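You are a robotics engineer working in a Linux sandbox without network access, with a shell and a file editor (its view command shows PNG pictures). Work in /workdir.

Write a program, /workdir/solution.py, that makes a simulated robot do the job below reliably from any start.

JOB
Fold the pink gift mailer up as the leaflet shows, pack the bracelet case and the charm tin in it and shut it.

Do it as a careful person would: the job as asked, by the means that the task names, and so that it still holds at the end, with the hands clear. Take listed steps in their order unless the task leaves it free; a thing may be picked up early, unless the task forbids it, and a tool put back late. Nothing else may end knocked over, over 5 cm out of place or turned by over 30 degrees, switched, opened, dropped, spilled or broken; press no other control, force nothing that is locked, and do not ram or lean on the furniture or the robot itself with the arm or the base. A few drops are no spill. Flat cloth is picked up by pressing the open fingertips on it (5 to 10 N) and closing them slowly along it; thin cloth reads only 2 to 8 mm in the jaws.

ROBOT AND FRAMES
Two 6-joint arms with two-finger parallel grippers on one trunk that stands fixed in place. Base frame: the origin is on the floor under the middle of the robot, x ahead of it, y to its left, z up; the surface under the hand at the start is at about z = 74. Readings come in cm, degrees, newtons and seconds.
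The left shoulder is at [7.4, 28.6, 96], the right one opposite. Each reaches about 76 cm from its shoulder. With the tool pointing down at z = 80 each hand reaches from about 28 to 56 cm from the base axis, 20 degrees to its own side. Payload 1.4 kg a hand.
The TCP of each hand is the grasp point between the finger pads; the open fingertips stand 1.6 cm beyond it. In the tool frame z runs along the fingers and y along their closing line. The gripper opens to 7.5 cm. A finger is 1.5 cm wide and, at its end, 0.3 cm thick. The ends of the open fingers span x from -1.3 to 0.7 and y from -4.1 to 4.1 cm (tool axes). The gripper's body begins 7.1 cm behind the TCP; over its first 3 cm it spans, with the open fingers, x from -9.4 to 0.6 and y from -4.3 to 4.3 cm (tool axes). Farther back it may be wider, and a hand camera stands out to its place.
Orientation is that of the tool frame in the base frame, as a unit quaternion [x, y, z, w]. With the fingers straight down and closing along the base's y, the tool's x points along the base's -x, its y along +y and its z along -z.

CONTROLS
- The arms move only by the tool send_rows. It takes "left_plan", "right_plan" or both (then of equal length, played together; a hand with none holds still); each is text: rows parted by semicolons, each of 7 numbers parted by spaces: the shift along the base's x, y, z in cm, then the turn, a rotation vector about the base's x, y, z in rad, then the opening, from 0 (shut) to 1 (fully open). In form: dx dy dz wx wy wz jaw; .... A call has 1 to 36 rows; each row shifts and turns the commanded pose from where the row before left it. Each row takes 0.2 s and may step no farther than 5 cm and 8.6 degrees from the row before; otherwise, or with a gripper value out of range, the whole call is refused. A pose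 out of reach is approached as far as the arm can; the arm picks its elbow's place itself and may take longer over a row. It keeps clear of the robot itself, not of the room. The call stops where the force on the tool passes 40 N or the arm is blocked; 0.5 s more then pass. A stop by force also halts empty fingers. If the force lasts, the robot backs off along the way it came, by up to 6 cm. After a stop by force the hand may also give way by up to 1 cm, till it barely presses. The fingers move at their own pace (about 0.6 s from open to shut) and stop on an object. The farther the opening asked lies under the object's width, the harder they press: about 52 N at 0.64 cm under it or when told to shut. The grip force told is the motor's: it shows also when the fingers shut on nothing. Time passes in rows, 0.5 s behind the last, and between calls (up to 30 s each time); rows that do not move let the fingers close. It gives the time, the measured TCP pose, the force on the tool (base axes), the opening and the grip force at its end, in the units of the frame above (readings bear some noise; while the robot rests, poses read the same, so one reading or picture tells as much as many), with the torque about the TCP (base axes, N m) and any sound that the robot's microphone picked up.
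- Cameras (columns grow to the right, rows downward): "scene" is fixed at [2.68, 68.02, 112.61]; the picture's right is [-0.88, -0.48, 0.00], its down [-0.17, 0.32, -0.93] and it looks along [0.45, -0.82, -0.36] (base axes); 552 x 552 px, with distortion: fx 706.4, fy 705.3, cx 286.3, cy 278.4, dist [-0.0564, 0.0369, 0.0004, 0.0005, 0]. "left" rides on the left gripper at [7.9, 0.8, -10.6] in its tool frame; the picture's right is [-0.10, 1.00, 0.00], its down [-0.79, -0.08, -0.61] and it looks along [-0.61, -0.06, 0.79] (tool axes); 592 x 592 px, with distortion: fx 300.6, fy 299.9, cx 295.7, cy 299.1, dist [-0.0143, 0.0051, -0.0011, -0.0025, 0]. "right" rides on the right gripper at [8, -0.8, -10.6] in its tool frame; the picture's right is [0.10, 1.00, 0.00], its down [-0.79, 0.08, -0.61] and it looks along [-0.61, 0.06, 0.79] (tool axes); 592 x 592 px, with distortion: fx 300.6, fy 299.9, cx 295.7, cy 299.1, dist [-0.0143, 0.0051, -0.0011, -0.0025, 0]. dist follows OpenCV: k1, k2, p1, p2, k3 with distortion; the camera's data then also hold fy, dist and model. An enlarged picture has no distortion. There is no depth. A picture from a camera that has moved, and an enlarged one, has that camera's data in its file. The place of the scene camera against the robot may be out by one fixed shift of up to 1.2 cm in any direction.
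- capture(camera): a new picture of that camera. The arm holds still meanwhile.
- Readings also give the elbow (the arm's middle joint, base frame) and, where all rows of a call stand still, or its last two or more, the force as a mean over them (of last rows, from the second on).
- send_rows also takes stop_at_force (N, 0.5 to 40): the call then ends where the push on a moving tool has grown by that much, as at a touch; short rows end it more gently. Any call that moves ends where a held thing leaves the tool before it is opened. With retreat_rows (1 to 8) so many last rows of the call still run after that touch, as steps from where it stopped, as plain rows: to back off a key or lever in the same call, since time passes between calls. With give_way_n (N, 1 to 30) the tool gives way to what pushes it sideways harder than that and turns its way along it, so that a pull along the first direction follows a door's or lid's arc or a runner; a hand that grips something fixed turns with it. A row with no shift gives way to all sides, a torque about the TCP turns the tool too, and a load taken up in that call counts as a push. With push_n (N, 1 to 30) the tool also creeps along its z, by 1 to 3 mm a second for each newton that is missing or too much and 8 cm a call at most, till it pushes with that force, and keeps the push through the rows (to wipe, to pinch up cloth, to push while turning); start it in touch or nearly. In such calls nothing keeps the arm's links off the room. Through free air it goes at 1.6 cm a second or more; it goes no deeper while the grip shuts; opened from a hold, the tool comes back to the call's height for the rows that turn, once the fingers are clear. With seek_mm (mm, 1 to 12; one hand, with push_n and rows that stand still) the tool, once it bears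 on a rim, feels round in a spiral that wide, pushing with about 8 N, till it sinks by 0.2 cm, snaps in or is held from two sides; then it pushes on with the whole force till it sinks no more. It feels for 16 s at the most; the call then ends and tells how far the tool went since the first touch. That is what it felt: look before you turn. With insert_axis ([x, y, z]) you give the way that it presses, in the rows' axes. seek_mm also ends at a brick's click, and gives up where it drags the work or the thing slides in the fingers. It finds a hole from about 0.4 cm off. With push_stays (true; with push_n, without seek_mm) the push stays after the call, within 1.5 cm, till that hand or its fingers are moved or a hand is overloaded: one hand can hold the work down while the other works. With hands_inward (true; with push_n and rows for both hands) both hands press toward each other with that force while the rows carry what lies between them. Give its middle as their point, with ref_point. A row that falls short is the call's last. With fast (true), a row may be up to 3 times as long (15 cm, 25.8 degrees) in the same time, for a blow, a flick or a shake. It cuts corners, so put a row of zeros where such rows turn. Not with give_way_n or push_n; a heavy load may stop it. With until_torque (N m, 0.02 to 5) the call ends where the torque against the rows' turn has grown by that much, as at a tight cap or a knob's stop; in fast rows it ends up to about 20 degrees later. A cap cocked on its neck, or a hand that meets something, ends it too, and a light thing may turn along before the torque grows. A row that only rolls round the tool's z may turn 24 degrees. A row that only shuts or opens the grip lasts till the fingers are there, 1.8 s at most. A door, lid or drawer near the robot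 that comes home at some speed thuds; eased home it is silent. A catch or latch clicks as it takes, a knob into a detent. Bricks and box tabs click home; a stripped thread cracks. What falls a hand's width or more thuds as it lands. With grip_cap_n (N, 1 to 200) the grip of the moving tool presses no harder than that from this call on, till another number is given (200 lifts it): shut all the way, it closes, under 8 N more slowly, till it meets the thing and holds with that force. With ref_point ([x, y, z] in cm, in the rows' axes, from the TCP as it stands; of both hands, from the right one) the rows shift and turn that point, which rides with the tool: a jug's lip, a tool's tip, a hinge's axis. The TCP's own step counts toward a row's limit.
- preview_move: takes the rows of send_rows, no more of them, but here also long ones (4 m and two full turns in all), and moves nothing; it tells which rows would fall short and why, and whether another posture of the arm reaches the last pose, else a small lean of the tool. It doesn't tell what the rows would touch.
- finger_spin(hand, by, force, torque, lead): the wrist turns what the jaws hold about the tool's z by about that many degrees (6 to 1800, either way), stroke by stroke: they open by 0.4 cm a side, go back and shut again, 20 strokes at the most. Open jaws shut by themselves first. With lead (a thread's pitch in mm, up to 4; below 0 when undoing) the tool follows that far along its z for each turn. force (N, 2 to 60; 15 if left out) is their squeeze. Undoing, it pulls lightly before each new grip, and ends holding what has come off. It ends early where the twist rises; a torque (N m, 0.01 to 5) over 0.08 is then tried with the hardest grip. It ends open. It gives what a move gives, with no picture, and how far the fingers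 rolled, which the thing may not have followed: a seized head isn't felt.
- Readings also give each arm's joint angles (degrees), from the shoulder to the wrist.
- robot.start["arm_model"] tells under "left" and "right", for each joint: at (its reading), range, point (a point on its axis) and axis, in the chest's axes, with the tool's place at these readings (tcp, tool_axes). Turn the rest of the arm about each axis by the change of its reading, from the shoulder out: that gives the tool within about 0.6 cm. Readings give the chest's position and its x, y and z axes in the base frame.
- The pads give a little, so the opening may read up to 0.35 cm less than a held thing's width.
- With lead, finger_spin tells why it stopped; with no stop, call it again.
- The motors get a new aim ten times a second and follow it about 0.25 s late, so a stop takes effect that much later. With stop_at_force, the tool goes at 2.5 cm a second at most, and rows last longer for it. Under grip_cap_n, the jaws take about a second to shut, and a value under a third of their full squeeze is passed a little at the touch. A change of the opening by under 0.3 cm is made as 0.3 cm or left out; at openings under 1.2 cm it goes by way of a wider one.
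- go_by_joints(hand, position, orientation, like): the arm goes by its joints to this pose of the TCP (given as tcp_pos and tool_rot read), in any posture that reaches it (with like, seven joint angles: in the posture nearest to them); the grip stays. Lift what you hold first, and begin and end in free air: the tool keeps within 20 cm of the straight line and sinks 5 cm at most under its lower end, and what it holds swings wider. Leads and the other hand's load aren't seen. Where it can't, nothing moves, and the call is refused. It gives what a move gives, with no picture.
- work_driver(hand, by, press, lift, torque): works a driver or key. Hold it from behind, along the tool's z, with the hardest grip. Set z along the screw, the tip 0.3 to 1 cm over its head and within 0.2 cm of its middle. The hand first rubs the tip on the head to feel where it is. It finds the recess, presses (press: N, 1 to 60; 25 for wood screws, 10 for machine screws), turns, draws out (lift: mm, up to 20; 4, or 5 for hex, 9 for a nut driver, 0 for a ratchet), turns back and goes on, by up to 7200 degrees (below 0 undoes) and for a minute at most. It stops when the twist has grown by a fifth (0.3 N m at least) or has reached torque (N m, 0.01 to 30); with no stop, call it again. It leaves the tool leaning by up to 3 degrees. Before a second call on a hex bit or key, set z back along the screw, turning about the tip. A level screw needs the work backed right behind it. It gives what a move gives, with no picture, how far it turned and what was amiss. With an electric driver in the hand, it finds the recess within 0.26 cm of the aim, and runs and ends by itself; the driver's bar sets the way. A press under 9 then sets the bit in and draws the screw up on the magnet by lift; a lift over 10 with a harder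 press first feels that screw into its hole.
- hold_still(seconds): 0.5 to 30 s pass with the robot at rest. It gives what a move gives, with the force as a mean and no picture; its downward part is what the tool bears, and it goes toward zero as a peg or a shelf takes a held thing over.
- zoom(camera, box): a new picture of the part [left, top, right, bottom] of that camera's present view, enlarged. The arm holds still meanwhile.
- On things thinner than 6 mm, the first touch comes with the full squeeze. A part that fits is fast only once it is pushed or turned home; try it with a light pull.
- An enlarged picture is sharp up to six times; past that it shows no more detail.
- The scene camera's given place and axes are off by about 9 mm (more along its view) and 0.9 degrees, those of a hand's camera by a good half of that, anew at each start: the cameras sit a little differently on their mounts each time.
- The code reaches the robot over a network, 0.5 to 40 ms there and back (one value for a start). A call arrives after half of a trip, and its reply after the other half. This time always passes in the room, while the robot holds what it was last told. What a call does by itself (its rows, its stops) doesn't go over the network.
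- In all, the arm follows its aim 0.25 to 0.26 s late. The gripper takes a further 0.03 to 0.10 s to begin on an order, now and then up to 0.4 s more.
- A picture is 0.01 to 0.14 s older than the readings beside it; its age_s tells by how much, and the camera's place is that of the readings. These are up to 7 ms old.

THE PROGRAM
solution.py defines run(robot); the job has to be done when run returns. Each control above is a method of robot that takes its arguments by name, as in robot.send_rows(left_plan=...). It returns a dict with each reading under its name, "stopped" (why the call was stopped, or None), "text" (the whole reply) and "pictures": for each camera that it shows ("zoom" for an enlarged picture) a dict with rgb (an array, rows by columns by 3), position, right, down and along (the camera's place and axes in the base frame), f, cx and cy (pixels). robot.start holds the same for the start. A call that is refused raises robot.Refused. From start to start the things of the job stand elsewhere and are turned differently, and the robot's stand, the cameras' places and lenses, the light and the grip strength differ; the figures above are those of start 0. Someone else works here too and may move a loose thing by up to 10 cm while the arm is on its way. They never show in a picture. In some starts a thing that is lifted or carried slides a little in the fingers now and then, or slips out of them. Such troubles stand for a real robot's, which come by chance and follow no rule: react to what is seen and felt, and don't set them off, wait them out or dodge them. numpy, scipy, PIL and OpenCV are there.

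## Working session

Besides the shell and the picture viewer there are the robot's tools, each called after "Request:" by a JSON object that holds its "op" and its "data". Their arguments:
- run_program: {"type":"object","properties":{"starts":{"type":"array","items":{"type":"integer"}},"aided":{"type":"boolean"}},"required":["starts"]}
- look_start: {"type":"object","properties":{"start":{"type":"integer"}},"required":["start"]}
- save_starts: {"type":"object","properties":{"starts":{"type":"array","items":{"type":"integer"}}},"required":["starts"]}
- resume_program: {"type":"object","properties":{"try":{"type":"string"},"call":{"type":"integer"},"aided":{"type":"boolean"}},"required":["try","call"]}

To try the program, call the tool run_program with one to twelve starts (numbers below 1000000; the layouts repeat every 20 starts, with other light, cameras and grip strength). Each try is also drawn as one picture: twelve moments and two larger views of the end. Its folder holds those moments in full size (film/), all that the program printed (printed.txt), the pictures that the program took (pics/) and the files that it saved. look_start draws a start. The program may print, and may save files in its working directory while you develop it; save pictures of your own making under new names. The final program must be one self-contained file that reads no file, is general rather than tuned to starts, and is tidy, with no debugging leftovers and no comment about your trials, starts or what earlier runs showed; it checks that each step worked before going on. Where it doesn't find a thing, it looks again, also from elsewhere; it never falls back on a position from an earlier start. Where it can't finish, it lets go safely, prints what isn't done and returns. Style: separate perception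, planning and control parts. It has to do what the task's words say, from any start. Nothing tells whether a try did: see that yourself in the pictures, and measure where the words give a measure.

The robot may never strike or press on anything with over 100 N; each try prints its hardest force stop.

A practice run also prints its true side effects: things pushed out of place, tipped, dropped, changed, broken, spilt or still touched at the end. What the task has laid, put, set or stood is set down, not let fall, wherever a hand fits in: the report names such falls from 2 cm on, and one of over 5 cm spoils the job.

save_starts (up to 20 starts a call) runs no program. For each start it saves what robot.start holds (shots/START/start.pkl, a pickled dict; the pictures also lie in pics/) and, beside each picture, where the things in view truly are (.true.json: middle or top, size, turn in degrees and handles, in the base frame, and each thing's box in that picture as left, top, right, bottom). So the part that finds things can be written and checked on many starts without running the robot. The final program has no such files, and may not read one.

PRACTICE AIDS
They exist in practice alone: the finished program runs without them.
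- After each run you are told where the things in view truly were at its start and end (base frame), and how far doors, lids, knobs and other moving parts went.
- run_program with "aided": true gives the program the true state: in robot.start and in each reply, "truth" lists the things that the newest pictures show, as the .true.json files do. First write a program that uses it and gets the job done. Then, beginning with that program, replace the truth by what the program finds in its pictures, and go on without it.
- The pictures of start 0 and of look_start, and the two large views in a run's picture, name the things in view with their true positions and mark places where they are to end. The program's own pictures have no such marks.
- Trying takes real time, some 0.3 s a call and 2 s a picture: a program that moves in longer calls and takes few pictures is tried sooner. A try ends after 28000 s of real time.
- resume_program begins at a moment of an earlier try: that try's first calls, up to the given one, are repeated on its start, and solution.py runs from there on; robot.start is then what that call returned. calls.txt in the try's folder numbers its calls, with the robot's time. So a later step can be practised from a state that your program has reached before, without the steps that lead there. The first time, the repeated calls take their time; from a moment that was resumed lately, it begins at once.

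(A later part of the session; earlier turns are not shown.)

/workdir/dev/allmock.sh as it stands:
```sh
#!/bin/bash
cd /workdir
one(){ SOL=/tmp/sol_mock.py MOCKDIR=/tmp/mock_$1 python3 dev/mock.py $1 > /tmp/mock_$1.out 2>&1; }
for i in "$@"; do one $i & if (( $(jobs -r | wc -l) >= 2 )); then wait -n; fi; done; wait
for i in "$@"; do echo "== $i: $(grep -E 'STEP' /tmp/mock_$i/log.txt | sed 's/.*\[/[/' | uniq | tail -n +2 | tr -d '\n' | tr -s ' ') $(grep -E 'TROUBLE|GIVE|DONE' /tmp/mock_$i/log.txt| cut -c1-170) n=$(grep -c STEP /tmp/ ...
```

```bash
cd /workdir; cat src/c_perception.py
```

```text
# =============================================================================
# Perception
# =============================================================================

class Picture:
    """A hand camera's picture with its lens and the arm's readings."""

    def __init__(self, data, hand, joints, tool, opening):
        self.rgb = data["rgb"]
        self.hand, self.joints, self.tool, self.opening = hand, joints, tool, opening
        self.focal = vec(data["f"], data.get("fy", data["f"]))
        self.centre = vec(data["cx"], data["cy"])
        self.dist = np.array(data.get("dist", np.zeros(5)), float)
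        self.pose = frame(square_up(np.array([data["right"], data["down"], data["along"]]).T),
                          data["position"])
        self.size = vec(self.rgb.shape[1], self.rgb.shape[0])

    def project(self, pose, points):
        local = carry(invert(pose), points)
        flat = local[..., :2] / np.maximum(local[..., 2:], 0.5)
        x, y = np.clip(flat[..., 0], -2, 2), np.clip(flat[..., 1], -2, 2)
        k1, k2, p1, p2, k3 = self.dist
        r = x * x + y * y
        gain = 1 + r * (k1 + r * (k2 + r * k3))
        bent = np.stack([x * gain + 2 * p1 * x * y + p2 * (r + 2 * x * x),
                         y * gain + p1 * (r + 2 * y * y) + 2 * p2 * x * y], -1)
        return np.where(local[..., 2:] > 0.5, bent * self.focal + self.centre, -1e4)

    def on_plane(self, pose, pixels, height):
        """Where the rays through pixels meet a level plane."""
        lens = np.array([[self.focal[0], 0, self.centre[0]], [0, self.focal[1], self.centre[1]], [0, 0, 1]])
        flat = cv2.undistortPoints(np.array(pixels, float).reshape(-1, 1, 2), lens, self.dist)[:, 0]
        rays = np.c_[flat, np.ones(len(flat))] @ pose[:3, :3].T
        return pose[:3, 3] + rays * ((height - pose[2, 3]) / np.minimum(rays[:, 2:], -1e-3))

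    def inside(self, pixels, border=0):
        return ((pixels >= border) & (pixels <= self.size - 1 - border)).all(-1)

    @cached_property
    def contrast(self):
        return Contrast(self)

    def gripper_mask(self):
        """True where the hand's own fingers and body may hide the view."""
        mask, mount = np.zeros(self.rgb.shape[:2], np.uint8), invert(self.tool) @ self.pose
        for s in (1, -1):
            hull = self.project(mount, FINGER_HULL * (1, s, 1) + (0, s * self.opening / 2, 0))
            cv2.fillConvexPoly(mask, cv2.convexHull(hull.astype(np.int32)), 1)
        mask[int(0.7 * len(mask)):] = 1
        return cv2.dilate(mask, np.ones((15, 15))) > 0

    def top_view(self, pose, image, grid, fill=0.0):
        """An image of this picture's size, read off at a grid of places."""
        pixels = self.project(pose, grid).astype(np.float32)
        return cv2.remap(image.astype(np.float32), pixels[..., 0], pixels[..., 1], cv2.INTER_LINEAR,
                         borderValue=(fill,) * 4)


def sample(image, pixels):
    return map_coordinates(image, [pixels[..., 1], pixels[..., 0]], order=1, mode="nearest")


def level_grid(centre, half, cell, height):
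    """Places on a level rectangle; rows go along x and columns along y."""
    steps = [middle + cell * np.arange(-count, count + 1) for middle, count in zip(centre, np.round(half * np.ones(2) / cell))]
    x, y = np.meshgrid(*steps, indexing="ij")
    return np.dstack([x, y, np.full(x.shape, height)])


def channels(rgb, blur=1.0):
    return cv2.split(cv2.GaussianBlur(rgb.astype(np.float32), (0, 0), blur))


def card_or_wood(rgb):
    """1 where a picture shows pink, -1 where it shows wood colours, 0 elsewhere."""
    r, g, b = channels(rgb)
    pink = (r - g > 0.08 * r + 8) & (b - g > -0.03 * r)
    wood = (r - b > 0.15 * r + 8) & (g - b > 0.07 * r + 2)
    return pink.astype(np.float32) - wood


FINGER_HULL = np.array([(0.75, -0.1, 1.7), (-0.5, -0.1, 1.7), (0.75, 0.4, 1.7), (-0.5, 0.4, 1.7),
                        (0.8, 3.4, -7.1), (0.8, -0.1, -7.1), (-9.4, 3.4, -7.1), (-9.4, -0.1, -7.1)])
FINGER_MARK = vec(0.6, 0.1, 1.37)


def find_fingertip(picture, near):
    """The pixel of the dark fingertip that reaches up to about this pixel."""
    scale = picture.focal[0] / 300
    corner = np.maximum(near - scale * vec(36, 32), 0).astype(int)
    end = (near + scale * vec(36, 48)).astype(int)
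    grey = picture.rgb[corner[1]:end[1], corner[0]:end[0]].max(2).astype(np.float32)
    grey = cv2.GaussianBlur(grey, (0, 0), 0.4 * scale)
    dark, light = np.percentile(grey[-int(10 * scale):], 15), np.percentile(grey[:int(14 * scale)], 30)
    count, labels, stats, _ = cv2.connectedComponentsWithStats((grey < (dark + light) / 2).astype(np.uint8))
    rooted = [i for i in range(1, count) if stats[i, 1] + stats[i, 3] == len(grey) and stats[i, 1] > 0]
    if not rooted or light - dark < 35:
        return None
    rows, columns = np.nonzero(labels == max(rooted, key=lambda i: stats[i, 4]))
    top = rows < rows.min() + 5 * scale
    if np.ptp(columns[top]) > 14 * scale:
        return None
    return corner + vec(columns[top].mean(), rows[top].mean())


# ---- How the mailer looks ------------------------------------------------------

NAMES = list(PANELS)
MAP_CELL, MAP_CORNER = 0.05, vec(-19, -37)


def draw_panel_map():
    """The flat blank as a raster of panel numbers, -1 beside it."""
    raster = np.zeros((1240, 760), np.uint8)
    for number, panel in enumerate(PANELS.values()):
        rings = [np.round((ring - MAP_CORNER) / MAP_CELL).astype(np.int32) for ring in [panel.outline] + panel.holes]
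        cv2.fillPoly(raster, rings, number + 1)
    return raster.astype(int) - 1


PANEL_MAP = draw_panel_map()


def panel_at(points):
    cells = np.clip(np.round((points[..., :2] - MAP_CORNER) / MAP_CELL), 0, vec(*PANEL_MAP.shape[::-1]) - 1).astype(int)
    return PANEL_MAP[cells[..., 1], cells[..., 0]]


def surface_points(frames, spacing):
    """Points all over the panels."""
    spots = level_grid((0, -6), 30, spacing, 0.0).reshape(-1, 3)
    number = panel_at(spots)
    return np.vstack([carry(frames[name], spots[number == k]) for k, name in enumerate(NAMES)])


def edge_samples(spacing=0.4):
    """Points along each panel's outline: panel, neighbouring panel, place and outward normal."""
    found = []
    for number, panel in enumerate(PANELS.values()):
        for ring in [panel.outline] + panel.holes:
            for a, b in zip(ring, np.roll(ring, -1, 0)):
                along = unit(vec(*(b - a), 0))
                for s in np.arange(0.3, np.linalg.norm(b - a) - 0.25, spacing):
                    found.append((number, vec(*a, 0) + along * s, np.cross(along, EZ)))
    numbers, points, normals = map(np.array, zip(*found))
    return numbers, panel_at(points + 0.08 * normals), points, normals


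EDGE_PANEL, EDGE_NEIGHBOUR, EDGE_POINT, EDGE_NORMAL = edge_samples()
RIDES_ON = {hinge: np.array([hinge in hinge_chain(name) for name in NAMES]) for hinge in HINGES}


def first_hit(frames, eye, points):
    """How far beyond each point the ray from the eye first meets card (below zero: before it)."""
    rays, nearest = unit(points - eye), np.full(len(points), np.inf)
    for number, name in enumerate(NAMES):
        start, local = carry(invert(frames[name]), eye), rays @ frames[name][:3, :3]
        for face in (CARD / 2, -CARD / 2):
            way = (face - start[2]) / np.where(np.abs(local[:, 2]) < 1e-6, 1e-6, local[:, 2])
            met = (way > 0) & (panel_at(start + way[:, None] * local) == number)
            nearest[met] = np.minimum(nearest, way)[met]
    return nearest - np.linalg.norm(points - eye, axis=1)


class Outline:
    """The edges of the mailer that a camera sees: against the table (open) or against more card."""

    def __init__(self, picture, camera, frames, wanted=None):
        chosen = np.ones(len(EDGE_PANEL), bool) if wanted is None else wanted[EDGE_PANEL]
        poses = np.array([frames[name] for name in NAMES])
        panel, neighbour = EDGE_PANEL[chosen], EDGE_NEIGHBOUR[chosen]
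        rotation, eye = poses[panel, :3, :3], camera[:3, 3]
        points = np.einsum("nij,nj->ni", rotation, EDGE_POINT[chosen]) + poses[panel, :3, 3]
        out, face = np.einsum("nij,nj->ni", rotation, EDGE_NORMAL[chosen]), rotation[:, :, 2]
        across = unit(np.cross(np.cross(face, out), points - eye))
        across *= np.sign((across * out).sum(1))[:, None]
        points = points + CARD / 2 * face * np.sign((across * face).sum(1))[:, None]
        behind = first_hit(frames, eye, points + 0.25 * across)
        folded = (face * poses[neighbour, :3, 2]).sum(1) < 0.8
        pixels = picture.project(camera, points)
        keep = (((neighbour < 0) | folded) & (behind > np.where(neighbour < 0, -0.1, 0.8))
                & (first_hit(frames, eye, points - 0.05 * across) > -0.7)
                & (points[:, 2] > TABLE - 0.1) & picture.inside(pixels, 4))
        along = unit(picture.project(camera, points + 0.05 * np.cross(face, out)) - pixels)
        normals = along[:, ::-1] * (1, -1)
        normals *= np.sign(((picture.project(camera, points + 0.05 * across) - pixels) * normals).sum(1))[:, None]
        self.panel, self.points, self.open = panel[keep], points[keep], np.isinf(behind[keep])
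        self.pixels, self.normals = pixels[keep], normals[keep]


class Contrast:
    """Measures how strongly a picture changes across edges."""

    def __init__(self, picture):
        r, g, b = channels(picture.rgb, 0.7)
        self.pink, self.shade = r + b - 2 * g, 100 * np.log(r + 2 * g + b + 60)
        self.pink_in_any_light = 600 * np.clip(self.pink / (r + g + b + 30), 0, 0.18)
        self.colour = card_or_wood(picture.rgb)
        foreign = cv2.morphologyEx((self.colour == 0).astype(np.uint8), cv2.MORPH_OPEN, np.ones((6, 6)))
        self.hidden = (picture.gripper_mask() | (cv2.dilate(foreign, np.ones((7, 7))) > 0)).astype(np.float32)

    def across(self, outline, reach):
        """For each edge point: offsets along its normal, and the contrast at each."""
        steps = np.arange(-reach - 0.5, reach + 0.6, 0.5)
        places = outline.pixels[:, None] + steps[None, :, None] * outline.normals[:, None]
        pink, shade = sample(self.pink_in_any_light if reach > 4 else self.pink, places), sample(self.shade, places)
        contrast = np.where(outline.open[:, None], pink[:, :-2] - pink[:, 2:], 2.5 * np.abs(shade[:, :-2] - shade[:, 2:]))
        return steps[1:-1], contrast * (sample(self.hidden, places[:, 1:-1]) < 0.5)

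    def nearest(self, outline, reach):
        """For each edge point: the offset of the strongest edge within reach, and whether there is one."""
        steps, contrast = self.across(outline, reach)
        best = np.clip(contrast.argmax(1), 1, len(steps) - 2)
        a, b, c = (contrast[np.arange(len(best)), best + k] for k in (-1, 0, 1))
        offset = steps[best] + 0.5 * np.clip(0.5 * (a - c) / (a - 2 * b + c - 1e-6), -1, 1)
        return offset, (b > 12) & (b >= np.maximum(a, c)) & (np.minimum(a, c) > 0)


def search_mailer(views, angles, centre, reach, yaws, cell=0.5):
    """The place and yaw at which the mailer best covers the pink in (picture, camera) views."""
    spots = level_grid((0, -6), 30, 1.5, 0.0).reshape(-1, 3)
    card = surface_points(panel_frames(np.eye(4), angles), 1.5)
    distance = np.linalg.norm(spots[:, None, :2] - card[None, :, :2], axis=2).min(1)
    points = np.vstack([card, spots[(distance > 1.4) & (distance < 4)]])
    signs = np.where(np.arange(len(points)) < len(card), 1, -1)
    levels, size, margin = np.round(points[:, 2] / 1.5) * 1.5, 2 * round(reach / cell) + 1, 42
    colours = [card_or_wood(picture.rgb) * ~picture.gripper_mask() for picture, _ in views]
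    maps = {level: sum(picture.top_view(camera, colour, level_grid(centre, reach + margin, cell, TABLE + level))
                       for (picture, camera), colour in zip(views, colours)) for level in set(levels)}
    best = (-np.inf,)
    for yaw in yaws:
        cells = np.round((points @ turn(EZ, yaw).T + margin) / cell).astype(int)
        score = sum(sign * maps[level][i:i + size, k:k + size] for sign, level, (i, k, _) in zip(signs, levels, cells))
        i, k = np.unravel_index(score.argmax(), score.shape)
        best = max(best, (score[i, k], centre[0] + cell * (i - size // 2), centre[1] + cell * (k - size // 2), yaw))
    return best[1:]


# ---- The table and the loose things ----------------------------------------------

class Room:
    """How far the table is free: from its near edge to the stands behind."""

    CELL = 0.25
    STAND_HEIGHT = 26.5
    STAND_SLANT = (0, 18, STAND_HEIGHT), (0, 4.3, 3)

    def __init__(self, views, card, things):
        """Takes views of the table, points on the blank, and the place and radius of each loose thing."""
        self.grid = level_grid((48, 0), (44, 68), self.CELL, TABLE)
        self.x, self.y = self.grid[:, 0, 0], self.grid[0, :, 1]
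        self.middle = card[:, 0].mean()
        covered = np.zeros(self.grid.shape[:2], np.uint8)
        for (x, y), radius in [(point[:2], 1.2) for point in card] + [(place, radius + 2.5) for place, radius in things]:
            cv2.circle(covered, (int((y - self.y[0]) / self.CELL), int((x - self.x[0]) / self.CELL)), int(radius / self.CELL), 1, -1)
        self.free = covered > 0
        shown = [picture.top_view(camera, ~picture.gripper_mask(), self.grid) > 0.99 for picture, camera in views]
        self.seen = np.any(shown, 0)
        self.see_table(views)
        self.edge = self.find_edge(views, shown)

    def see_table(self, views):
        """Notes where views show bare table; a stand begins where none shows for a long way on, and to the sides of that."""
        for picture, camera in views:
            r, _, b = channels(picture.rgb)
            wood, warmth = (card_or_wood(picture.rgb) < 0) & ~picture.gripper_mask(), np.log((r + 10) / (b + 10))
            if wood.any():
                wood &= (warmth > 0.6 * np.median(warmth[wood])) & (r > 0.6 * np.median(r[wood]))
                bare = picture.top_view(camera, wood, self.grid) > 0.5
                self.free |= cv2.morphologyEx(bare.astype(np.uint8), cv2.MORPH_OPEN, np.ones((5, 5))) > 0
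        free_on, seen_on = (cv2.blur(cells.astype(np.float32), (1, int(15 / self.CELL)), anchor=(0, 0), borderType=cv2.BORDER_CONSTANT)
                            for cells in (self.free, self.seen))
        begins = self.seen & (free_on < 0.01) & (seen_on > 0.3) & (self.x > self.middle)[:, None]
        begins &= grey_dilation(grey_opening(begins, (1, int(8 / self.CELL))), int(5 / self.CELL))
        runs = np.cumsum(np.c_[np.ones(len(self.x), int), self.free]).reshape(len(self.x), -1)[:, 1:]
        taken = np.isin(runs, runs[begins]) & ~self.free
        fronts = np.where(taken.any(0), self.x[taken.argmax(0)], self.x[-1])
        self.stands = grey_opening(fronts, int(9 / self.CELL))

    def find_edge(self, views, shown):
        """The farthest long straight line between the robot and the blank's middle."""
        lines, count = 0, np.sum(shown, 0) * (np.abs(self.y) < 44)
< truncated lines 284-329 >
...x that is known by the line of gold writing on its lid."""

    WRITING = 5.7
    RIM = np.array([(x, s * 2.7, 0, 0, s, 0) for x in np.arange(-3.5, 3.6, 0.5) for s in (1, -1)]
                   + [(s * 4.2, y, 0, s, 0, 0) for y in np.arange(-2, 2.1, 0.5) for s in (1, -1)])

    def sightings(self, picture, camera):
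        r, g, b = channels(picture.rgb, 0.8)
        red, hidden = (r - g) / (r + 10) * (b - g > -0.06 * r), picture.gripper_mask().astype(np.float32)
        marks = cv2.morphologyEx(np.log(g + 20), cv2.MORPH_TOPHAT, np.ones((17, 17))) * (cv2.blur(red, (13, 13)) > 0.13)
        for pixels in [c for level in (0.2, 0.35, 0.55) for gap in (3, 7) for c in clusters(marks > level, gap, 25)]:
            writing = picture.on_plane(camera, pixels, TABLE + self.height)[:, :2].astype(np.float32)
            place, size, yaw = cv2.minAreaRect(writing)
            if abs(max(size) - self.WRITING) > 1.0 or min(size) > 1.7:
                continue
            yaw = wrap(yaw + 90 * (size[1] > size[0]), 180)
            top = frame(turn(EZ, yaw), (*place, TABLE + self.height))
            inner, outer = (picture.project(camera, carry(top, self.RIM[:, :3] + out * self.RIM[:, 3:])) for out in (-0.6, 0.7))
            stands_out = (sample(red, outer) < 0.1) | (np.abs(np.log((sample(b, outer) + 10) / (sample(b, inner) + 10))) > 0.12)
            shown = picture.inside(outer) & (sample(hidden, outer) < 0.5)
            good = (sample(red, inner) > 0.2) * (0.4 + 0.6 * stands_out)
            if sample(b - g, pixels).mean() < np.median(sample(b - g, inner)):
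                yield np.where(shown, good, 0.6).mean() - 0.05 * abs(max(size) - self.WRITING), vec(*place), yaw


class Tin(Thing):
    """A round tin that is known by its green lid."""

    LID = (0.9, 1.7)

    def shadow(self, place, eye):
        """The lid's outline as seen from an eye, on the plane through its middle."""
        middle, flat = TABLE + np.mean(self.LID), self.corners(place, 0)
        rings = [eye[:2] + (flat - eye[:2]) * (eye[2] - middle) / (eye[2] - TABLE - z) for z in self.LID]
        return cv2.convexHull(np.vstack(rings).astype(np.float32))

    def sightings(self, picture, camera):
        r, g, _ = channels(picture.rgb, 0.8)
        ground = ((card_or_wood(picture.rgb) != 0) | picture.gripper_mask()).astype(np.float32)
        for level in (0.0, 0.06, 0.15, 0.3):
            green = cv2.morphologyEx((g - r > level * (g + 10)).astype(np.uint8), cv2.MORPH_CLOSE, np.ones((3, 3)))
            green = cv2.morphologyEx(green, cv2.MORPH_OPEN, np.ones((5, 5)))
            for contour in [c[:, 0] for c in cv2.findContours(green, cv2.RETR_EXTERNAL, cv2.CHAIN_APPROX_NONE)[0] if len(c) >= 50]:
                blob = picture.on_plane(camera, contour, TABLE + np.mean(self.LID))[:, :2].astype(np.float32)
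                hull = cv2.convexHull(blob)
                place, size, _ = cv2.minAreaRect(hull)
                if not 1.4 * self.radius < max(size) < 3 * self.radius:
                    continue
                shadow = self.shadow(place, camera[:3, 3])
                shared = cv2.intersectConvexConvex(hull, shadow)[0] * cv2.contourArea(blob) / cv2.contourArea(hull)
                alone = sample(ground, 1.45 * contour - 0.45 * contour.mean(0)).mean()
                yield shared / (cv2.contourArea(hull) + cv2.contourArea(shadow) - shared) * min(alone / 0.7, 1), vec(*place), 0.0


CASE = Case("bracelet case", "right", [(4.2, 2.7), (-4.2, 2.7), (-4.2, -2.7), (4.2, -2.7)], 1.8)
TIN = Tin("charm tin", "left", [(2.5 * cos(a), 2.5 * sin(a)) for a in range(0, 360, 15)], 1.7)
THINGS = (CASE, TIN)


# ---- The belief ----------------------------------------------------------------

WIDE_TO_FINE = (40, 40, 30, 20, 12, 8, 5, 4, 3, 3)      # how far edges are sought, pixels


class Estimate:
    """Gaussian belief over the arms' errors, the mailer's pose and its hinge angles."""

    ARM_SPREAD = np.r_[[0.5, 0.7, 1.0, 2.5, 2.5, 2.5],      # joint offsets
                       [0.0, 0.04, 0.06, 0.35, 0.35, 0.3],   # sag per N m
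                       [0.9, 0.9, 0.5, 0.6, 0.6, 0.5],       # place of the shoulder
                       [0.45, 0.45, 0.45, 0.4, 0.4, 0.4]]    # place of the camera
    ARM_MEAN = np.r_[np.zeros(6), [0.0, 0.04, 0.03, 0.6, 0.8, 0.3], np.zeros(12)]
    ARM = {"left": slice(0, 24), "right": slice(24, 48)}
    POSE, ANGLES, JITTER = slice(48, 51), slice(51, 65), slice(65, 71)

    def __init__(self, arms):
        self.arms = arms
        self.mean = np.r_[self.ARM_MEAN, self.ARM_MEAN, [40, 0, 0], np.zeros(14 + 6)]
        spread = np.r_[self.ARM_SPREAD, self.ARM_SPREAD, [5, 5, 10], np.full(14, 0.1), np.ones(6)]
        self.cov = np.diag(spread ** 2 + 1e-8)

    # ---- what the belief says

    @property
    def floor(self):
        x, y, yaw = self.mean[self.POSE]
        return frame(turn(EZ, yaw), (x, y, TABLE + CARD / 2))

    @property
    def angles(self):
        return dict(zip(HINGES, self.mean[self.ANGLES]))

    def frames(self):
        return panel_frames(self.floor, self.angles)

    def index(self, hinge):
        return self.ANGLES.start + HINGES.index(hinge)

    def spread(self, hinge):
        return np.sqrt(self.cov[self.index(hinge), self.index(hinge)])

    def sag(self, hand):
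        """How far each link bends beyond its motor, degrees per N m."""
        return np.maximum(self.mean[self.ARM[hand]][6:12], 0)

    def arm_errors(self, hand, joints, errors=None):
        """The joints' offsets and the shoulder's displacement at these joint angles."""
        errors = self.mean[self.ARM[hand]] if errors is None else errors
        arm = self.arms[hand]
        return (errors[:6] + errors[6:12] * arm.gravity(joints),
                small_frame(errors[12:15], errors[15:18], arm.points[0]))

    def correction(self, hand, joints, errors=None):
        """Takes a pose that rides on the hand from where it is read to where it is."""
        offsets, shoulder = self.arm_errors(hand, joints, errors)
        arm = self.arms[hand]
        return shoulder @ arm.chain(joints + offsets)[0] @ invert(arm.chain(joints)[0])

    def camera(self, picture, state=None):
        state = self.mean if state is None else state
        errors, jitter = state[self.ARM[picture.hand]], state[self.JITTER]
        return (self.correction(picture.hand, picture.joints, errors) @ picture.tool
                @ small_frame(jitter[:3], jitter[3:], vec(-4.3, 0, -12))
                @ self.mounted(picture, errors))

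    @staticmethod
    def mounted(picture, errors):
        """The camera's pose in its tool's frame."""
        return invert(picture.tool) @ picture.pose @ small_frame(errors[18:21], errors[21:24])

    # ---- changing it

    def reset(self, index, value, spread):
        self.mean[index] = value
        self.cov[index, :] = self.cov[:, index] = 0
        self.cov[index, index] = spread ** 2

    def expect(self, hinge, angle, spread):
        self.reset(self.index(hinge), angle, spread)

    def loosen(self, shift, yaw):
        """The mailer may have slid by about this much."""
        self.cov[self.POSE, self.POSE] += np.diag(vec(shift, shift, yaw) ** 2)

    def slacken(self, hinge, spread):
        self.cov[self.index(hinge), self.index(hinge)] += spread ** 2

    def place(self, pose, shift, yaw):
        """The mailer lies about here."""
        for index, value, spread in zip(np.r_[self.POSE], pose, (shift, shift, yaw)):
            self.reset(index, value, spread)

    def see_fingertips(self, picture):
        """Ties the camera's mount to the fingertips that it shows."""
        part = self.ARM[picture.hand]
        marks = np.array([FINGER_MARK * (1, s, 1) + (0, s * picture.opening / 2, 0) for s in (1, -1)])
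        found = [find_fingertip(picture, p) for p in picture.project(self.mounted(picture, self.mean[part]), marks)]
        if any(f is None for f in found):
            return False

        def pixels(state):
            return picture.project(self.mounted(picture, state[part]), marks).ravel()

        state = self.mean.copy()
        for _ in range(4):
            slope = np.array([(pixels(state + 1e-3 * e) - pixels(state)) / 1e-3 for e in np.eye(len(state))]).T
            miss = np.ravel(found) - pixels(state) + slope @ (state - self.mean)
            variance = slope @ self.cov @ slope.T + np.eye(4) * (0.4 * picture.focal[0] / 300) ** 2
            gain = self.cov @ slope.T @ np.linalg.inv(variance)
            state = self.mean + gain @ miss
        if miss @ np.linalg.solve(variance, miss) > 25:
            return False
        self.mean, self.cov = state, self.cov - gain @ slope @ self.cov
        return True

    def camera_slopes(self, picture):
        """How the camera shifts and turns (base axes, cm and rad) with each number of the state."""
        base = self.camera(picture)
        slopes = np.zeros((6, len(self.mean)))
        for i in np.r_[self.ARM[picture.hand], self.JITTER]:
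            state = self.mean.copy()
            state[i] += 1e-3
            moved = self.camera(picture, state)
            slopes[:, i] = np.r_[moved[:3, 3] - base[:3, 3], turn_vector(moved[:3, :3] @ base[:3, :3].T)] / 1e-3
        return slopes

    def edge_slopes(self, picture, camera, camera_slopes, frames, outline):
        """How far each edge point moves along its picture normal with each number of the state."""
        points = outline.points
        pull = np.stack([((picture.project(camera, points + 1e-3 * e) - outline.pixels) * outline.normals).sum(1) / 1e-3
                         for e in np.eye(3)], 1)
        slopes = -np.c_[pull, np.cross(points - camera[:3, 3], pull)] @ camera_slopes
        slopes[:, self.POSE] = np.c_[pull[:, :2], np.radians(np.cross(points - frames["floor"][:3, 3], pull)[:, 2])]
        for hinge in HINGES:
            pivot, axis = carry(frames[hinge], PANELS[hinge].pivot), frames[hinge][:3, :3] @ PANELS[hinge].axis
            slopes[:, self.index(hinge)] = RIDES_ON[hinge][outline.panel] * np.radians(np.cross(points - pivot, pull) @ axis)
        return slopes

    def fit_edges(self, picture, reaches, wanted=None):
        """Draws the belief onto the edges in a picture; returns how many fit, and how many should."""
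        for i, spread in zip(np.r_[self.JITTER], [0.04] * 3 + [0.15] * 3):
            self.reset(i, 0.0, spread)
        prior, information = self.mean.copy(), np.linalg.inv(self.cov)
        camera_slopes = self.camera_slopes(picture)
        for reach in reaches:
            camera, frames = self.camera(picture), self.frames()
            outline = Outline(picture, camera, frames, wanted)
            offset, good = picture.contrast.nearest(outline, reach)
            good &= outline.open | (reach <= 4)
            slopes = self.edge_slopes(picture, camera, camera_slopes, frames, outline)
            start, scale = self.mean.copy(), np.where(outline.open, max(reach / 4, 0.7), 1.2)
            for _ in range(4):
                miss = offset - slopes @ (self.mean - start)
                weight = 0.2 * good / (scale ** 2 + miss ** 2)
                self.cov = np.linalg.inv(information + slopes.T @ (slopes * weight[:, None]))
                self.mean = self.mean + self.cov @ (slopes.T @ (weight * miss) - information @ (self.mean - prior))
        clear = outline.open & (sample(picture.contrast.hidden, outline.pixels) < 0.5)
        return vec((clear & good & (np.abs(miss) < 1.5)).sum(), clear.sum())

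    def views(self, pictures):
        state = self.mean.copy()
        state[self.JITTER] = 0
        return [(picture, self.camera(picture, state)) for picture in pictures]

    def fit_pose(self, pictures, wanted=None):
        """Finds the mailer by the wanted panels' edges, near where it was or else farther off."""
        mean, cov = self.mean.copy(), self.cov.copy()
        for afresh in (False, True) if cov[self.POSE, self.POSE].max() < 90 else (True,):
            if afresh:
                x, y, yaw = mean[self.POSE]
                self.place(search_mailer(self.views(pictures), self.angles, (x, y), 24, yaw + np.arange(-45, 46, 3)), 3, 4)
            fitting, visible = sum(self.fit_edges(picture, WIDE_TO_FINE, wanted) for picture in pictures)
            if fitting > max((0.52 if afresh else 0.7) * visible, 30):
                return True
            self.mean, self.cov = mean.copy(), cov.copy()
        return False

    def sweep(self, views, hinge, low, high, wanted):
        """The angle of a hinge at which the wanted panels' edges show best."""
        def score(angle):
            frames, total = panel_frames(self.floor, {**self.angles, hinge: angle}), 0.0
            for picture, camera in views:
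                outline = Outline(picture, camera, frames, wanted)
                clear = sample(picture.contrast.hidden, outline.pixels) < 0.5
                total += (clear * (np.minimum(picture.contrast.across(outline, 1)[1].max(1), 40) - 12)).sum()
            return total

        return max(np.arange(low, high + 1, 2.0), key=score)

    def track(self, pictures, changed):
        """Finds the mailer and its changed hinges, each within a range; says whether the pictures bear that out."""
        def riding(hinges):
            return np.any([np.zeros(len(NAMES), bool)] + [RIDES_ON[hinge] for hinge in hinges], 0)

        unknown = [hinge for hinge in HINGES if hinge in changed]
        before = self.mean.copy(), self.cov.copy()
        found = self.fit_pose(pictures, ~riding(unknown))
        views = self.views(pictures)
        for k, hinge in enumerate(unknown):
            wanted = riding([hinge]) & ~riding(unknown[k + 1:])
            self.expect(hinge, self.sweep(views, hinge, *changed[hinge], wanted), 3)
        if found and unknown:
            for picture in pictures:
                self.fit_edges(picture, (4, 3, 3), riding(unknown))
        elif not found and not (unknown and self.fit_pose(pictures)):
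            self.mean, self.cov = before
            return False
        return True

    def shows_shut(self, pictures):
        """Whether pictures show pink all over the outline of a shut mailer, and none just around it."""
        before = self.mean.copy(), self.cov.copy()
        for hinge in COVER:
            self.expect(hinge, 90, 1)
        for picture in pictures:
            self.fit_edges(picture, WIDE_TO_FINE)
            hull = cv2.convexHull(picture.project(self.camera(picture), surface_points(self.frames(), 0.25)).astype(np.int32))
            inside = cv2.fillConvexPoly(np.zeros(picture.rgb.shape[:2], np.uint8), hull, 1)
            near, around = (cv2.dilate(inside, np.ones((size, size))) > 0 for size in (13, 35))
            colour = picture.contrast.colour * ~picture.gripper_mask()
            if not inside.any() or colour[inside > 0].mean() < 0.6 or (colour[around & ~near] > 0).mean() > 0.025:
                self.mean, self.cov = before
                return False
        return True
```

```bash
cd /workdir; cat src/f_packing.py; NL=4 dev/allmock.sh 0 1 2 3 4 5 6 7 8 9 10 11 12 13 14 15 16 17 18 19
```

```text
CARRY_HEIGHT = 8.8


class Packer(Folder):
    """Sliding things and the mailer about on the table, and packing."""

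    def in_mailer(self, points, mailer=None):
        """Places on the table in the mailer's axes."""
        x, y, yaw = self.pose if mailer is None else mailer
        return (np.asarray(points) - (x, y)) @ turn(EZ, yaw)[:2, :2]

    def shoulder_bearing(self, hand, place):
        dx, dy = self.control.arms[hand].points[0][:2] - place
        return np.degrees(np.arctan2(dy, dx))

    def obstacles(self, besides=None):
        """Points on all that a hand has to keep clear of while it handles one thing."""
        card = surface_points(self.estimate.frames(), 0.5)
        others = [np.c_[thing.corners(*seen), np.full(len(thing.outline), TABLE + thing.height)]
                  for thing, seen in self.sightings.items() if thing is not besides]
        return np.vstack([card[card[:, 2] > TABLE + 0.8], *others])

    def first_possible(self, hand, choices, obstacles, least=0.0):
        """The first of (choice, stations) whose stations are all within reach and clear, else the one that lacks least."""
        best = None
        for choice, stations in choices:
            if not any(touches(station, obstacles) for station in stations):
                lack = max(self.control.crowding(hand, station) for station in stations)
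                if lack == 0:
                    return choice
                if lack < least:
                    best, least = choice, lack
        return best

    def base_height(self, place):
        """The height of what a thing lies on."""
        card = surface_points(self.estimate.frames(), 0.5)
        return CARD * (np.linalg.norm(card - (*place, TABLE), axis=1).min() < 1.0)

    def find_thing(self, thing):
        """Looks at a thing from close by; where it has gone, looks about for it."""
        hand = thing.hand
        self.park(OTHER[hand])
        self.rise(hand)
        for _ in range(3):
            if thing in self.sightings:
                place = self.sightings[thing][0]
                bearing = self.shoulder_bearing(hand, place)
                for swerve in (0, -OWN[hand] * 50):
                    views = [on_table((*place, 1), bearing + 180 + swerve, lean, bearing, JAW, ref=SIGHT) for lean in range(0, 60, 8)]
                    view = self.first_possible(hand, [(view, [view]) for view in views], self.obstacles(thing))
                    pictures = [self.picture_from(hand, view)] if view else []
                    self.room.see_table(self.estimate.views(pictures))
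                    if view and self.note_things(pictures, [thing]):
                        if np.linalg.norm(self.sightings[thing][0] - place) < 4:
                            return self.sightings[thing]
                        break
                else:
                    del self.sightings[thing]
            else:
                self.note_things(self.pictures_of_table(), [thing])
        raise Trouble(f"the {thing.name} is not to be seen")

    def slide_thing(self, thing, goal):
        """Draws a thing over the table with a fingertip on its top."""
        hand, (place, _) = thing.hand, self.sightings[thing]
        bearing, top = self.shoulder_bearing(hand, place), thing.height + self.base_height(place)
        ahead = 0.3 * thing.width / 2 * unit(goal - place)

        def press(spot, height, grip, push=(0, 0, 0)):
            return on_table((*spot + ahead, top + height), *grip, 0, push)

        grips = [(bearing + 180, lean, bearing) for lean in (0, 10, 20, 30)]
        grips += [(bearing + OWN[hand] * 90, lean, bearing) for lean in (0, 20, 38, 46, 54)]
        grips += [(-OWN[hand] * heading, lean, 0) for lean in (0, 12, 24, 36) for heading in (90, 45)]
        grip = self.first_possible(hand, [(grip, [press(spot, height, grip) for spot in (place, goal) for height in (-1, 5)])
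                                          for grip in grips], self.obstacles(thing), 2.0)
        if grip is None:
            raise Trouble(f"the {thing.name} is out of reach")
        self.come_over(hand, press(place, 5, grip), max(self.travel_height(), TABLE + 7))
        self.control.move(hand, press(place, 1.5, grip), grip_cap_n=200)
        self.control.settle(hand, press(place, 1.5, grip), tries=1, within=0.4)
        lift = self.control.bear_down(hand, press(place, 0, grip, (0, 0, -12)), 0.9)
        shares = np.linspace(0, 1, 2 + int(np.linalg.norm(goal - place) / 2))[1:]
        drag = (*4 * unit(goal - place), -12)
        self.control.press_along(hand, [press(place + share * (goal - place), 0, grip, drag) for share in shares], lift, chunk=2)
        self.control.move(hand, press(goal, 0.8, grip), press(goal, 5, grip), step=1)
        self.sightings[thing] = (goal, self.sightings[thing][1])

    def in_the_way(self, thing, place, goal):
        """Whether a thing would meet the mailer on its way to a pose, or the hands that work at its ends there."""
        card = surface_points(panel_frames(np.eye(4), self.estimate.angles), 1.0)[:, :2]
        swept = min(np.linalg.norm(card - self.in_mailer(place, self.pose + share * (goal - self.pose)), axis=1).min()
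                    - (2.5 if share > 0.5 else 5 * share) for share in np.linspace(0.1, 1, 10))
        u, v = self.in_mailer(place, goal)
        return swept < thing.radius or (abs(u) < 5 + thing.radius and -37 - thing.radius < v < 24 + thing.radius)

    def clear_way(self, goal):
        for thing in THINGS:
            for _ in range(3):
                if thing not in self.sightings or not self.in_the_way(thing, self.sightings[thing][0], goal):
                    break
                place = spot = self.find_thing(thing)[0]
                outward = vec(0, np.sign(place[1] - goal[1] + 6))
                while self.in_the_way(thing, spot, goal):
                    spot = spot + outward
                if spot is not place:
                    self.slide_thing(thing, spot + 2 * outward)
                    self.find_thing(thing)

    def slide_mailer(self, goal):
        """Draws the mailer over the table with a fingertip near a corner of its floor and one near a corner of its lid."""
        start, control, force = self.pose, self.control, 12
        corners = {"left": ((6.8, 5.8), (-6.8, 5.8), (5, 3.5), (-5, 3.5), (4, 1), (-4, 1), (0, 0)),
                   "right": ((-6.5, -25.8), (6.5, -25.8), (-4, -24), (4, -24), (0, -19))}

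        def press(hand, share, height, grip, push=0):
            (spot, heading, lean), s = grip, OWN[hand]
            point, here, there = (self.at((*spot, 0), 0, mailer=start + part * (goal - start)).point[:2] for part in (share, 0, 1))
            way = unit(there - here) * min(4 * share, np.linalg.norm(there - here), 1)
            creep = 0.12 * (point - here) + 0.5 * way
            return on_table((*point + creep, CARD + height), -s * heading, lean, s * (180 - heading), 0, push * vec(*0.45 * way, -1))

        grips, lifts, walls = {}, {}, self.obstacles()
        slip = min(1.5 / (np.linalg.norm(goal[:2] - start[:2]) + 0.1), 0.5)
        for hand in HANDS:
            choices = [(spot, heading, lean) for spot in corners[hand] for lean in (16, 8, 24) for heading in (70, 90, 50, 110)]
            grips[hand] = self.first_possible(hand, (
                (grip, [press(hand, share, height, grip, push) for share in (0, 1) for height, push in ((0, force), (7, 0))])
                for grip in choices if not any(touches(press(hand, share, 0, grip), walls, margin=1.0) for share in (0, slip))),
                walls[:0], 1.5)
            if grips[hand] is None:
                raise Trouble("the mailer is out of reach")
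        self.park("right")
        for hand, grip in grips.items():
            self.come_over(hand, press(hand, 0, 4, grip), max(self.travel_height(), TABLE + 5))
            control.move(hand, press(hand, 0, 1.6, grip))
            control.settle(hand, press(hand, 0, 1.6, grip), tries=1)
            lifts[hand] = control.bear_down(hand, press(hand, 0, 0, grip, force), 1.0)
        count = 3 + int(max(np.abs(goal - start) / (2, 2, 5)))
        for share in np.linspace(0, 1, count)[1:]:
            control.move_both(step=0.6, **{hand: [press(hand, share, lifts[hand], grip, force)] for hand, grip in grips.items()})
            for hand in HANDS:
                lifts[hand] += np.clip((control.force(hand)[2] - force) / 35, -0.3, 0.4)
        control.move_both(step=1, **{hand: [press(hand, 1, height, grip) for height in (1, 4)] for hand, grip in grips.items()})
        self.estimate.place(goal, 1.5, 5)

    def holds(self, thing):
        return abs(self.control.opening(thing.hand) - thing.width + 0.15) < 0.6

    def packed(self, thing):
        """Whether a thing lies within the tray, clear of where the wings and the flap go."""
        if thing not in self.sightings:
            return False
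        u, v = self.in_mailer(thing.corners(*self.sightings[thing])).T
        return np.abs(u).max() < 7.3 and np.abs(v + 0.2).max() < 5.8

    def room_for(self, thing):
        """The best place for a thing in the tray (mailer axes)."""
        if thing is CASE or not self.packed(CASE):
            return vec(2.8, -0.2) if thing is CASE else vec(-3.7, -0.2)
        case = self.in_mailer(CASE.corners(*self.sightings[CASE])).astype(np.float32)
        spots = [(u, v) for u in np.arange(-4.2, 4.3, 0.6) for v in np.arange(-2.6, 2.3, 0.6)]
        return vec(*max(spots, key=lambda s: min(-cv2.pointPolygonTest(case, s, True), 3.8) - 0.05 * np.hypot(*s)))

    def plan_carry(self, thing):
        """Heading of the pick, lean, and heading of the put; None if the thing cannot be taken where it lies."""
        hand, (place, yaw), spot = thing.hand, self.sightings[thing], self.room_for(thing)
        facing = self.shoulder_bearing(hand, place) + 180
        if thing is CASE:
            picks, puts, leans = (facing + wrap(yaw - facing, 180), facing + wrap(yaw - facing, 180) + 180), (90,), (22, 28, 14, 5)
        else:
            picks, puts, leans = facing + vec(0, -30, 30, -60, 60, -90), (0, -90, -45, 45), (12, 22, 0)
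        low = 0.6 + self.base_height(place)
        return self.first_possible(hand, (
            ((pick, lean, put), [on_table((*place, z), pick, lean, pick + 180, JAW) for z in (low, 3.5, 6.5, 9)]
             + [self.at((*spot, z), put, lean, put + 180, thing.width + 0.8) for z in (0.9, 9)])
            for lean in leans for pick in picks for put in puts), self.obstacles(thing))

    def take(self, thing, heading, lean):
        """Grips a thing low by its sides; says whether that worked."""
        hand, control, (place, yaw) = thing.hand, self.control, self.sightings[thing]
        self.come_over(hand, on_table((*place, 9), heading, lean, heading + 180, JAW), max(self.travel_height(), TABLE + 9))
        control.move(hand, on_table((*place, 5.5), heading, lean, heading + 180, JAW), grip_cap_n=200)
        if self.note_things([control.picture(hand)], [thing]):
            if np.linalg.norm(self.sightings[thing][0] - place) > 1.5:
                return False
            heading += wrap(self.sightings[thing][1] - yaw, 180) * (thing is CASE)
            place = self.sightings[thing][0]
        low = on_table((*place, 0.4 + 0.01 * lean + self.base_height(place)), heading, lean, heading + 180, JAW)
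        control.move(hand, low.shifted(2.5 * EZ))
        control.settle(hand, low.shifted(2.5 * EZ), tries=1, within=0.3)
        control.move(hand, control.station[hand].shifted(-2.5 * EZ), step=1)
        if carry(control.pose(hand), TIP)[2] < low.point[2] + 0.9:
            control.settle(hand, low)
            control.grip(hand, 0)
        if not self.holds(thing):
            self.let_go(hand, JAW)
        return self.holds(thing)

    def carry_in(self, thing, heading, lean):
        """Sets the thing in the hand down in the tray; goes no farther with it once it has slipped out."""
        hand, control, spot = thing.hand, self.control, self.room_for(thing)

        def over(z):
            return self.at((*spot, z), heading, lean, heading + 180, 0)

        control.move(hand, control.station[hand].shifted((TABLE + CARRY_HEIGHT - control.station[hand].point[2]) * EZ), step=2)
        if self.holds(thing):
            control.swing(**{hand: over(CARRY_HEIGHT)})
        if self.holds(thing):
            control.settle(hand, over(CARRY_HEIGHT))
            control.move(hand, control.station[hand].shifted((2.5 - CARRY_HEIGHT) * EZ), step=2)
        if self.holds(thing):
            control.move(hand, over(0.75 + 0.01 * lean), step=0.6)
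            control.settle(hand, over(0.75 + 0.01 * lean))
            self.sightings[thing] = (over(0).point[:2], self.pose[2] + heading)
        control.grip(hand, thing.width + 0.8, rows=4)
        self.rise(hand)

    def pack(self, thing):
        """Carries a thing into the tray, or first draws it to where it can be taken."""
        hand, control = thing.hand, self.control
        place, _ = self.find_thing(thing)
        if self.packed(thing):
            return
        plan = self.plan_carry(thing)
        if plan is None:
            handy = vec(max(36, self.room.edge + 8), OWN[hand] * np.clip(abs(place[1]), 38, 44))
            self.slide_thing(thing, place + np.clip(handy - place, -16, 16))
            return
        pick, lean, put = plan
        if not self.take(thing, pick, lean):
            return
        taken_at = control.station[hand]
        with self.checked(hand, 0):
            try:
                self.carry_in(thing, put, lean)
            except Trouble:
                if self.holds(thing):
                    self.come_over(hand, taken_at, TABLE + CARRY_HEIGHT)
                    control.move(hand, taken_at, step=1.5)
                raise
        self.find_thing(thing)
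== 0: [ 41.2 -7.4 -25. ][35. 6. 0.][40. 6. 0.][37. 6. 0.][39. 6. 0.] DONE #688 t=979 n=16
== 1: [43.4 15.3 29. ][41. 12. 0.][41. 6. 0.] DONE #659 t=939 n=16
CLOSE call 1 ['left', 'right'] hands 50.5 body -0.9 table 26.8 stand 9.0 survey:223 > pictures_of_table:202 > park:115
== 2: [33.1 -1. 25. ][30. 6. 0.][40. 6. 0.][38. 6. 0.][32. 6. 0.][38. 6. 0.][32. 6. 0.][39. 6. 0.] DONE #772 t=1091 n=16
== 3: [31.2 3.2 10. ][29. 6. 0.][40. 6. 0.][37. 6. 0.][31. 6. 0.][37. 6. 0.][31. 6. 0.][39. 6. 0.] DONE #759 t=1084 n=17
== 4: [45.8 0.4 -3. ][38. 6. 0.][40. 6. 0.] DONE #656 t=924 n=17
== 5: [ 36.6 1.1 -22. ][32. 6. 0.][40. 6. 0.][34. 6. 0.][38. 6. 0.][34. 6. 0.][39. 6. 0.] DONE #745 t=1057 n=16
== 6: [41.1 7.3 11. ][36. 6. 0.][40. 6. 0.][38. 6. 0.] DONE #667 t=944 n=16
== 7: [35.2 -0.4 -1. ][33. 6. 0.][40. 6. 0.][35. 6. 0.][38. 6. 0.][35. 6. 0.][39. 6. 0.] DONE #755 t=1068 n=16
== 8: [ 40.2 -0.7 -15. ][35. 6. 0.][40. 6. 0.][37. 6. 0.][39. 6. 0.] DONE #677 t=964 n=16
== 9: [38.3 -3. 18. ][33. 6. 0.][40. 6. 0.][35. 6. 0.][38. 6. 0.][35. 6. 0.][39. 6. 0.] DONE #752 t=1067 n=16
== 10: [32.3 10.9 -7. ][30. 6. 0.][40. 6. 0.][38. 6. 0.][32. 6. 0.][38. 6. 0.][32. 6. 0.][39. 6. 0.] DONE #772 t=1094 n=16
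== 11: [ 32.3 -1.7 -12. ][28. 6. 0.][40. 6. 0.][36. 6. 0.][31. 6. 0.][37. 6. 0.][31. 6. 0.][39. 6. 0.] DONE #761 t=1097 n=16
CLOSE call 254 ['right'] hands 3.4 body 13.1 table 4.3 stand 5.8 fold_ear:107 > sweep_ear:358
== 12: [ 45.3 4.5 -20. ][39. 9. 0.] DONE #622 t=889 n=17
== 13: [36.3 -1.9 10. ][28. 6. 0.][40. 6. 0.][36. 6. 0.][30. 6. 0.][37. 6. 0.][30. 6. 0.][39. 6. 0.] DONE #777 t=1123 n=17
CLOSE call 40 ['right'] hands 20.7 body 21.1 table 6.7 stand -0.1 set_out:72 > bring_side:38 > bring_mailer:35 > slide_mailer:141
CLOSE call 257 ['right'] hands 3.4 body 12.1 table 4.3 stand 6.1 fold_ear:107 > sweep_ear:358
== 14: [38.2 3.9 -3. ][34. 6. 0.][40. 6. 0.][36. 6. 0.][39. 6. 0.] DONE #678 t=958 n=16
== 15: [ 42.7 2.5 -11. ][37. 6. 0.][40. 6. 0.] DONE #628 t=888 n=16
== 16: [39.7 8.4 7. ][33. 6. 0.][40. 6. 0.][35. 6. 0.][38. 6. 0.][35. 6. 0.][39. 6. 0.] DONE #727 t=1034 n=16
== 17: [ 33.8 0.1 -29. ][34. 6. 0.][40. 6. 0.][36. 6. 0.][39. 6. 0.] DONE #696 t=985 n=16
== 18: [40.1 6.6 21. ][37. 6. 0.][40. 6. 0.] DONE #631 t=895 n=16
== 19: [47.6 19.2 14. ][41. 12. 0.][41. 6. 0.] DONE #654 t=932 n=16
```

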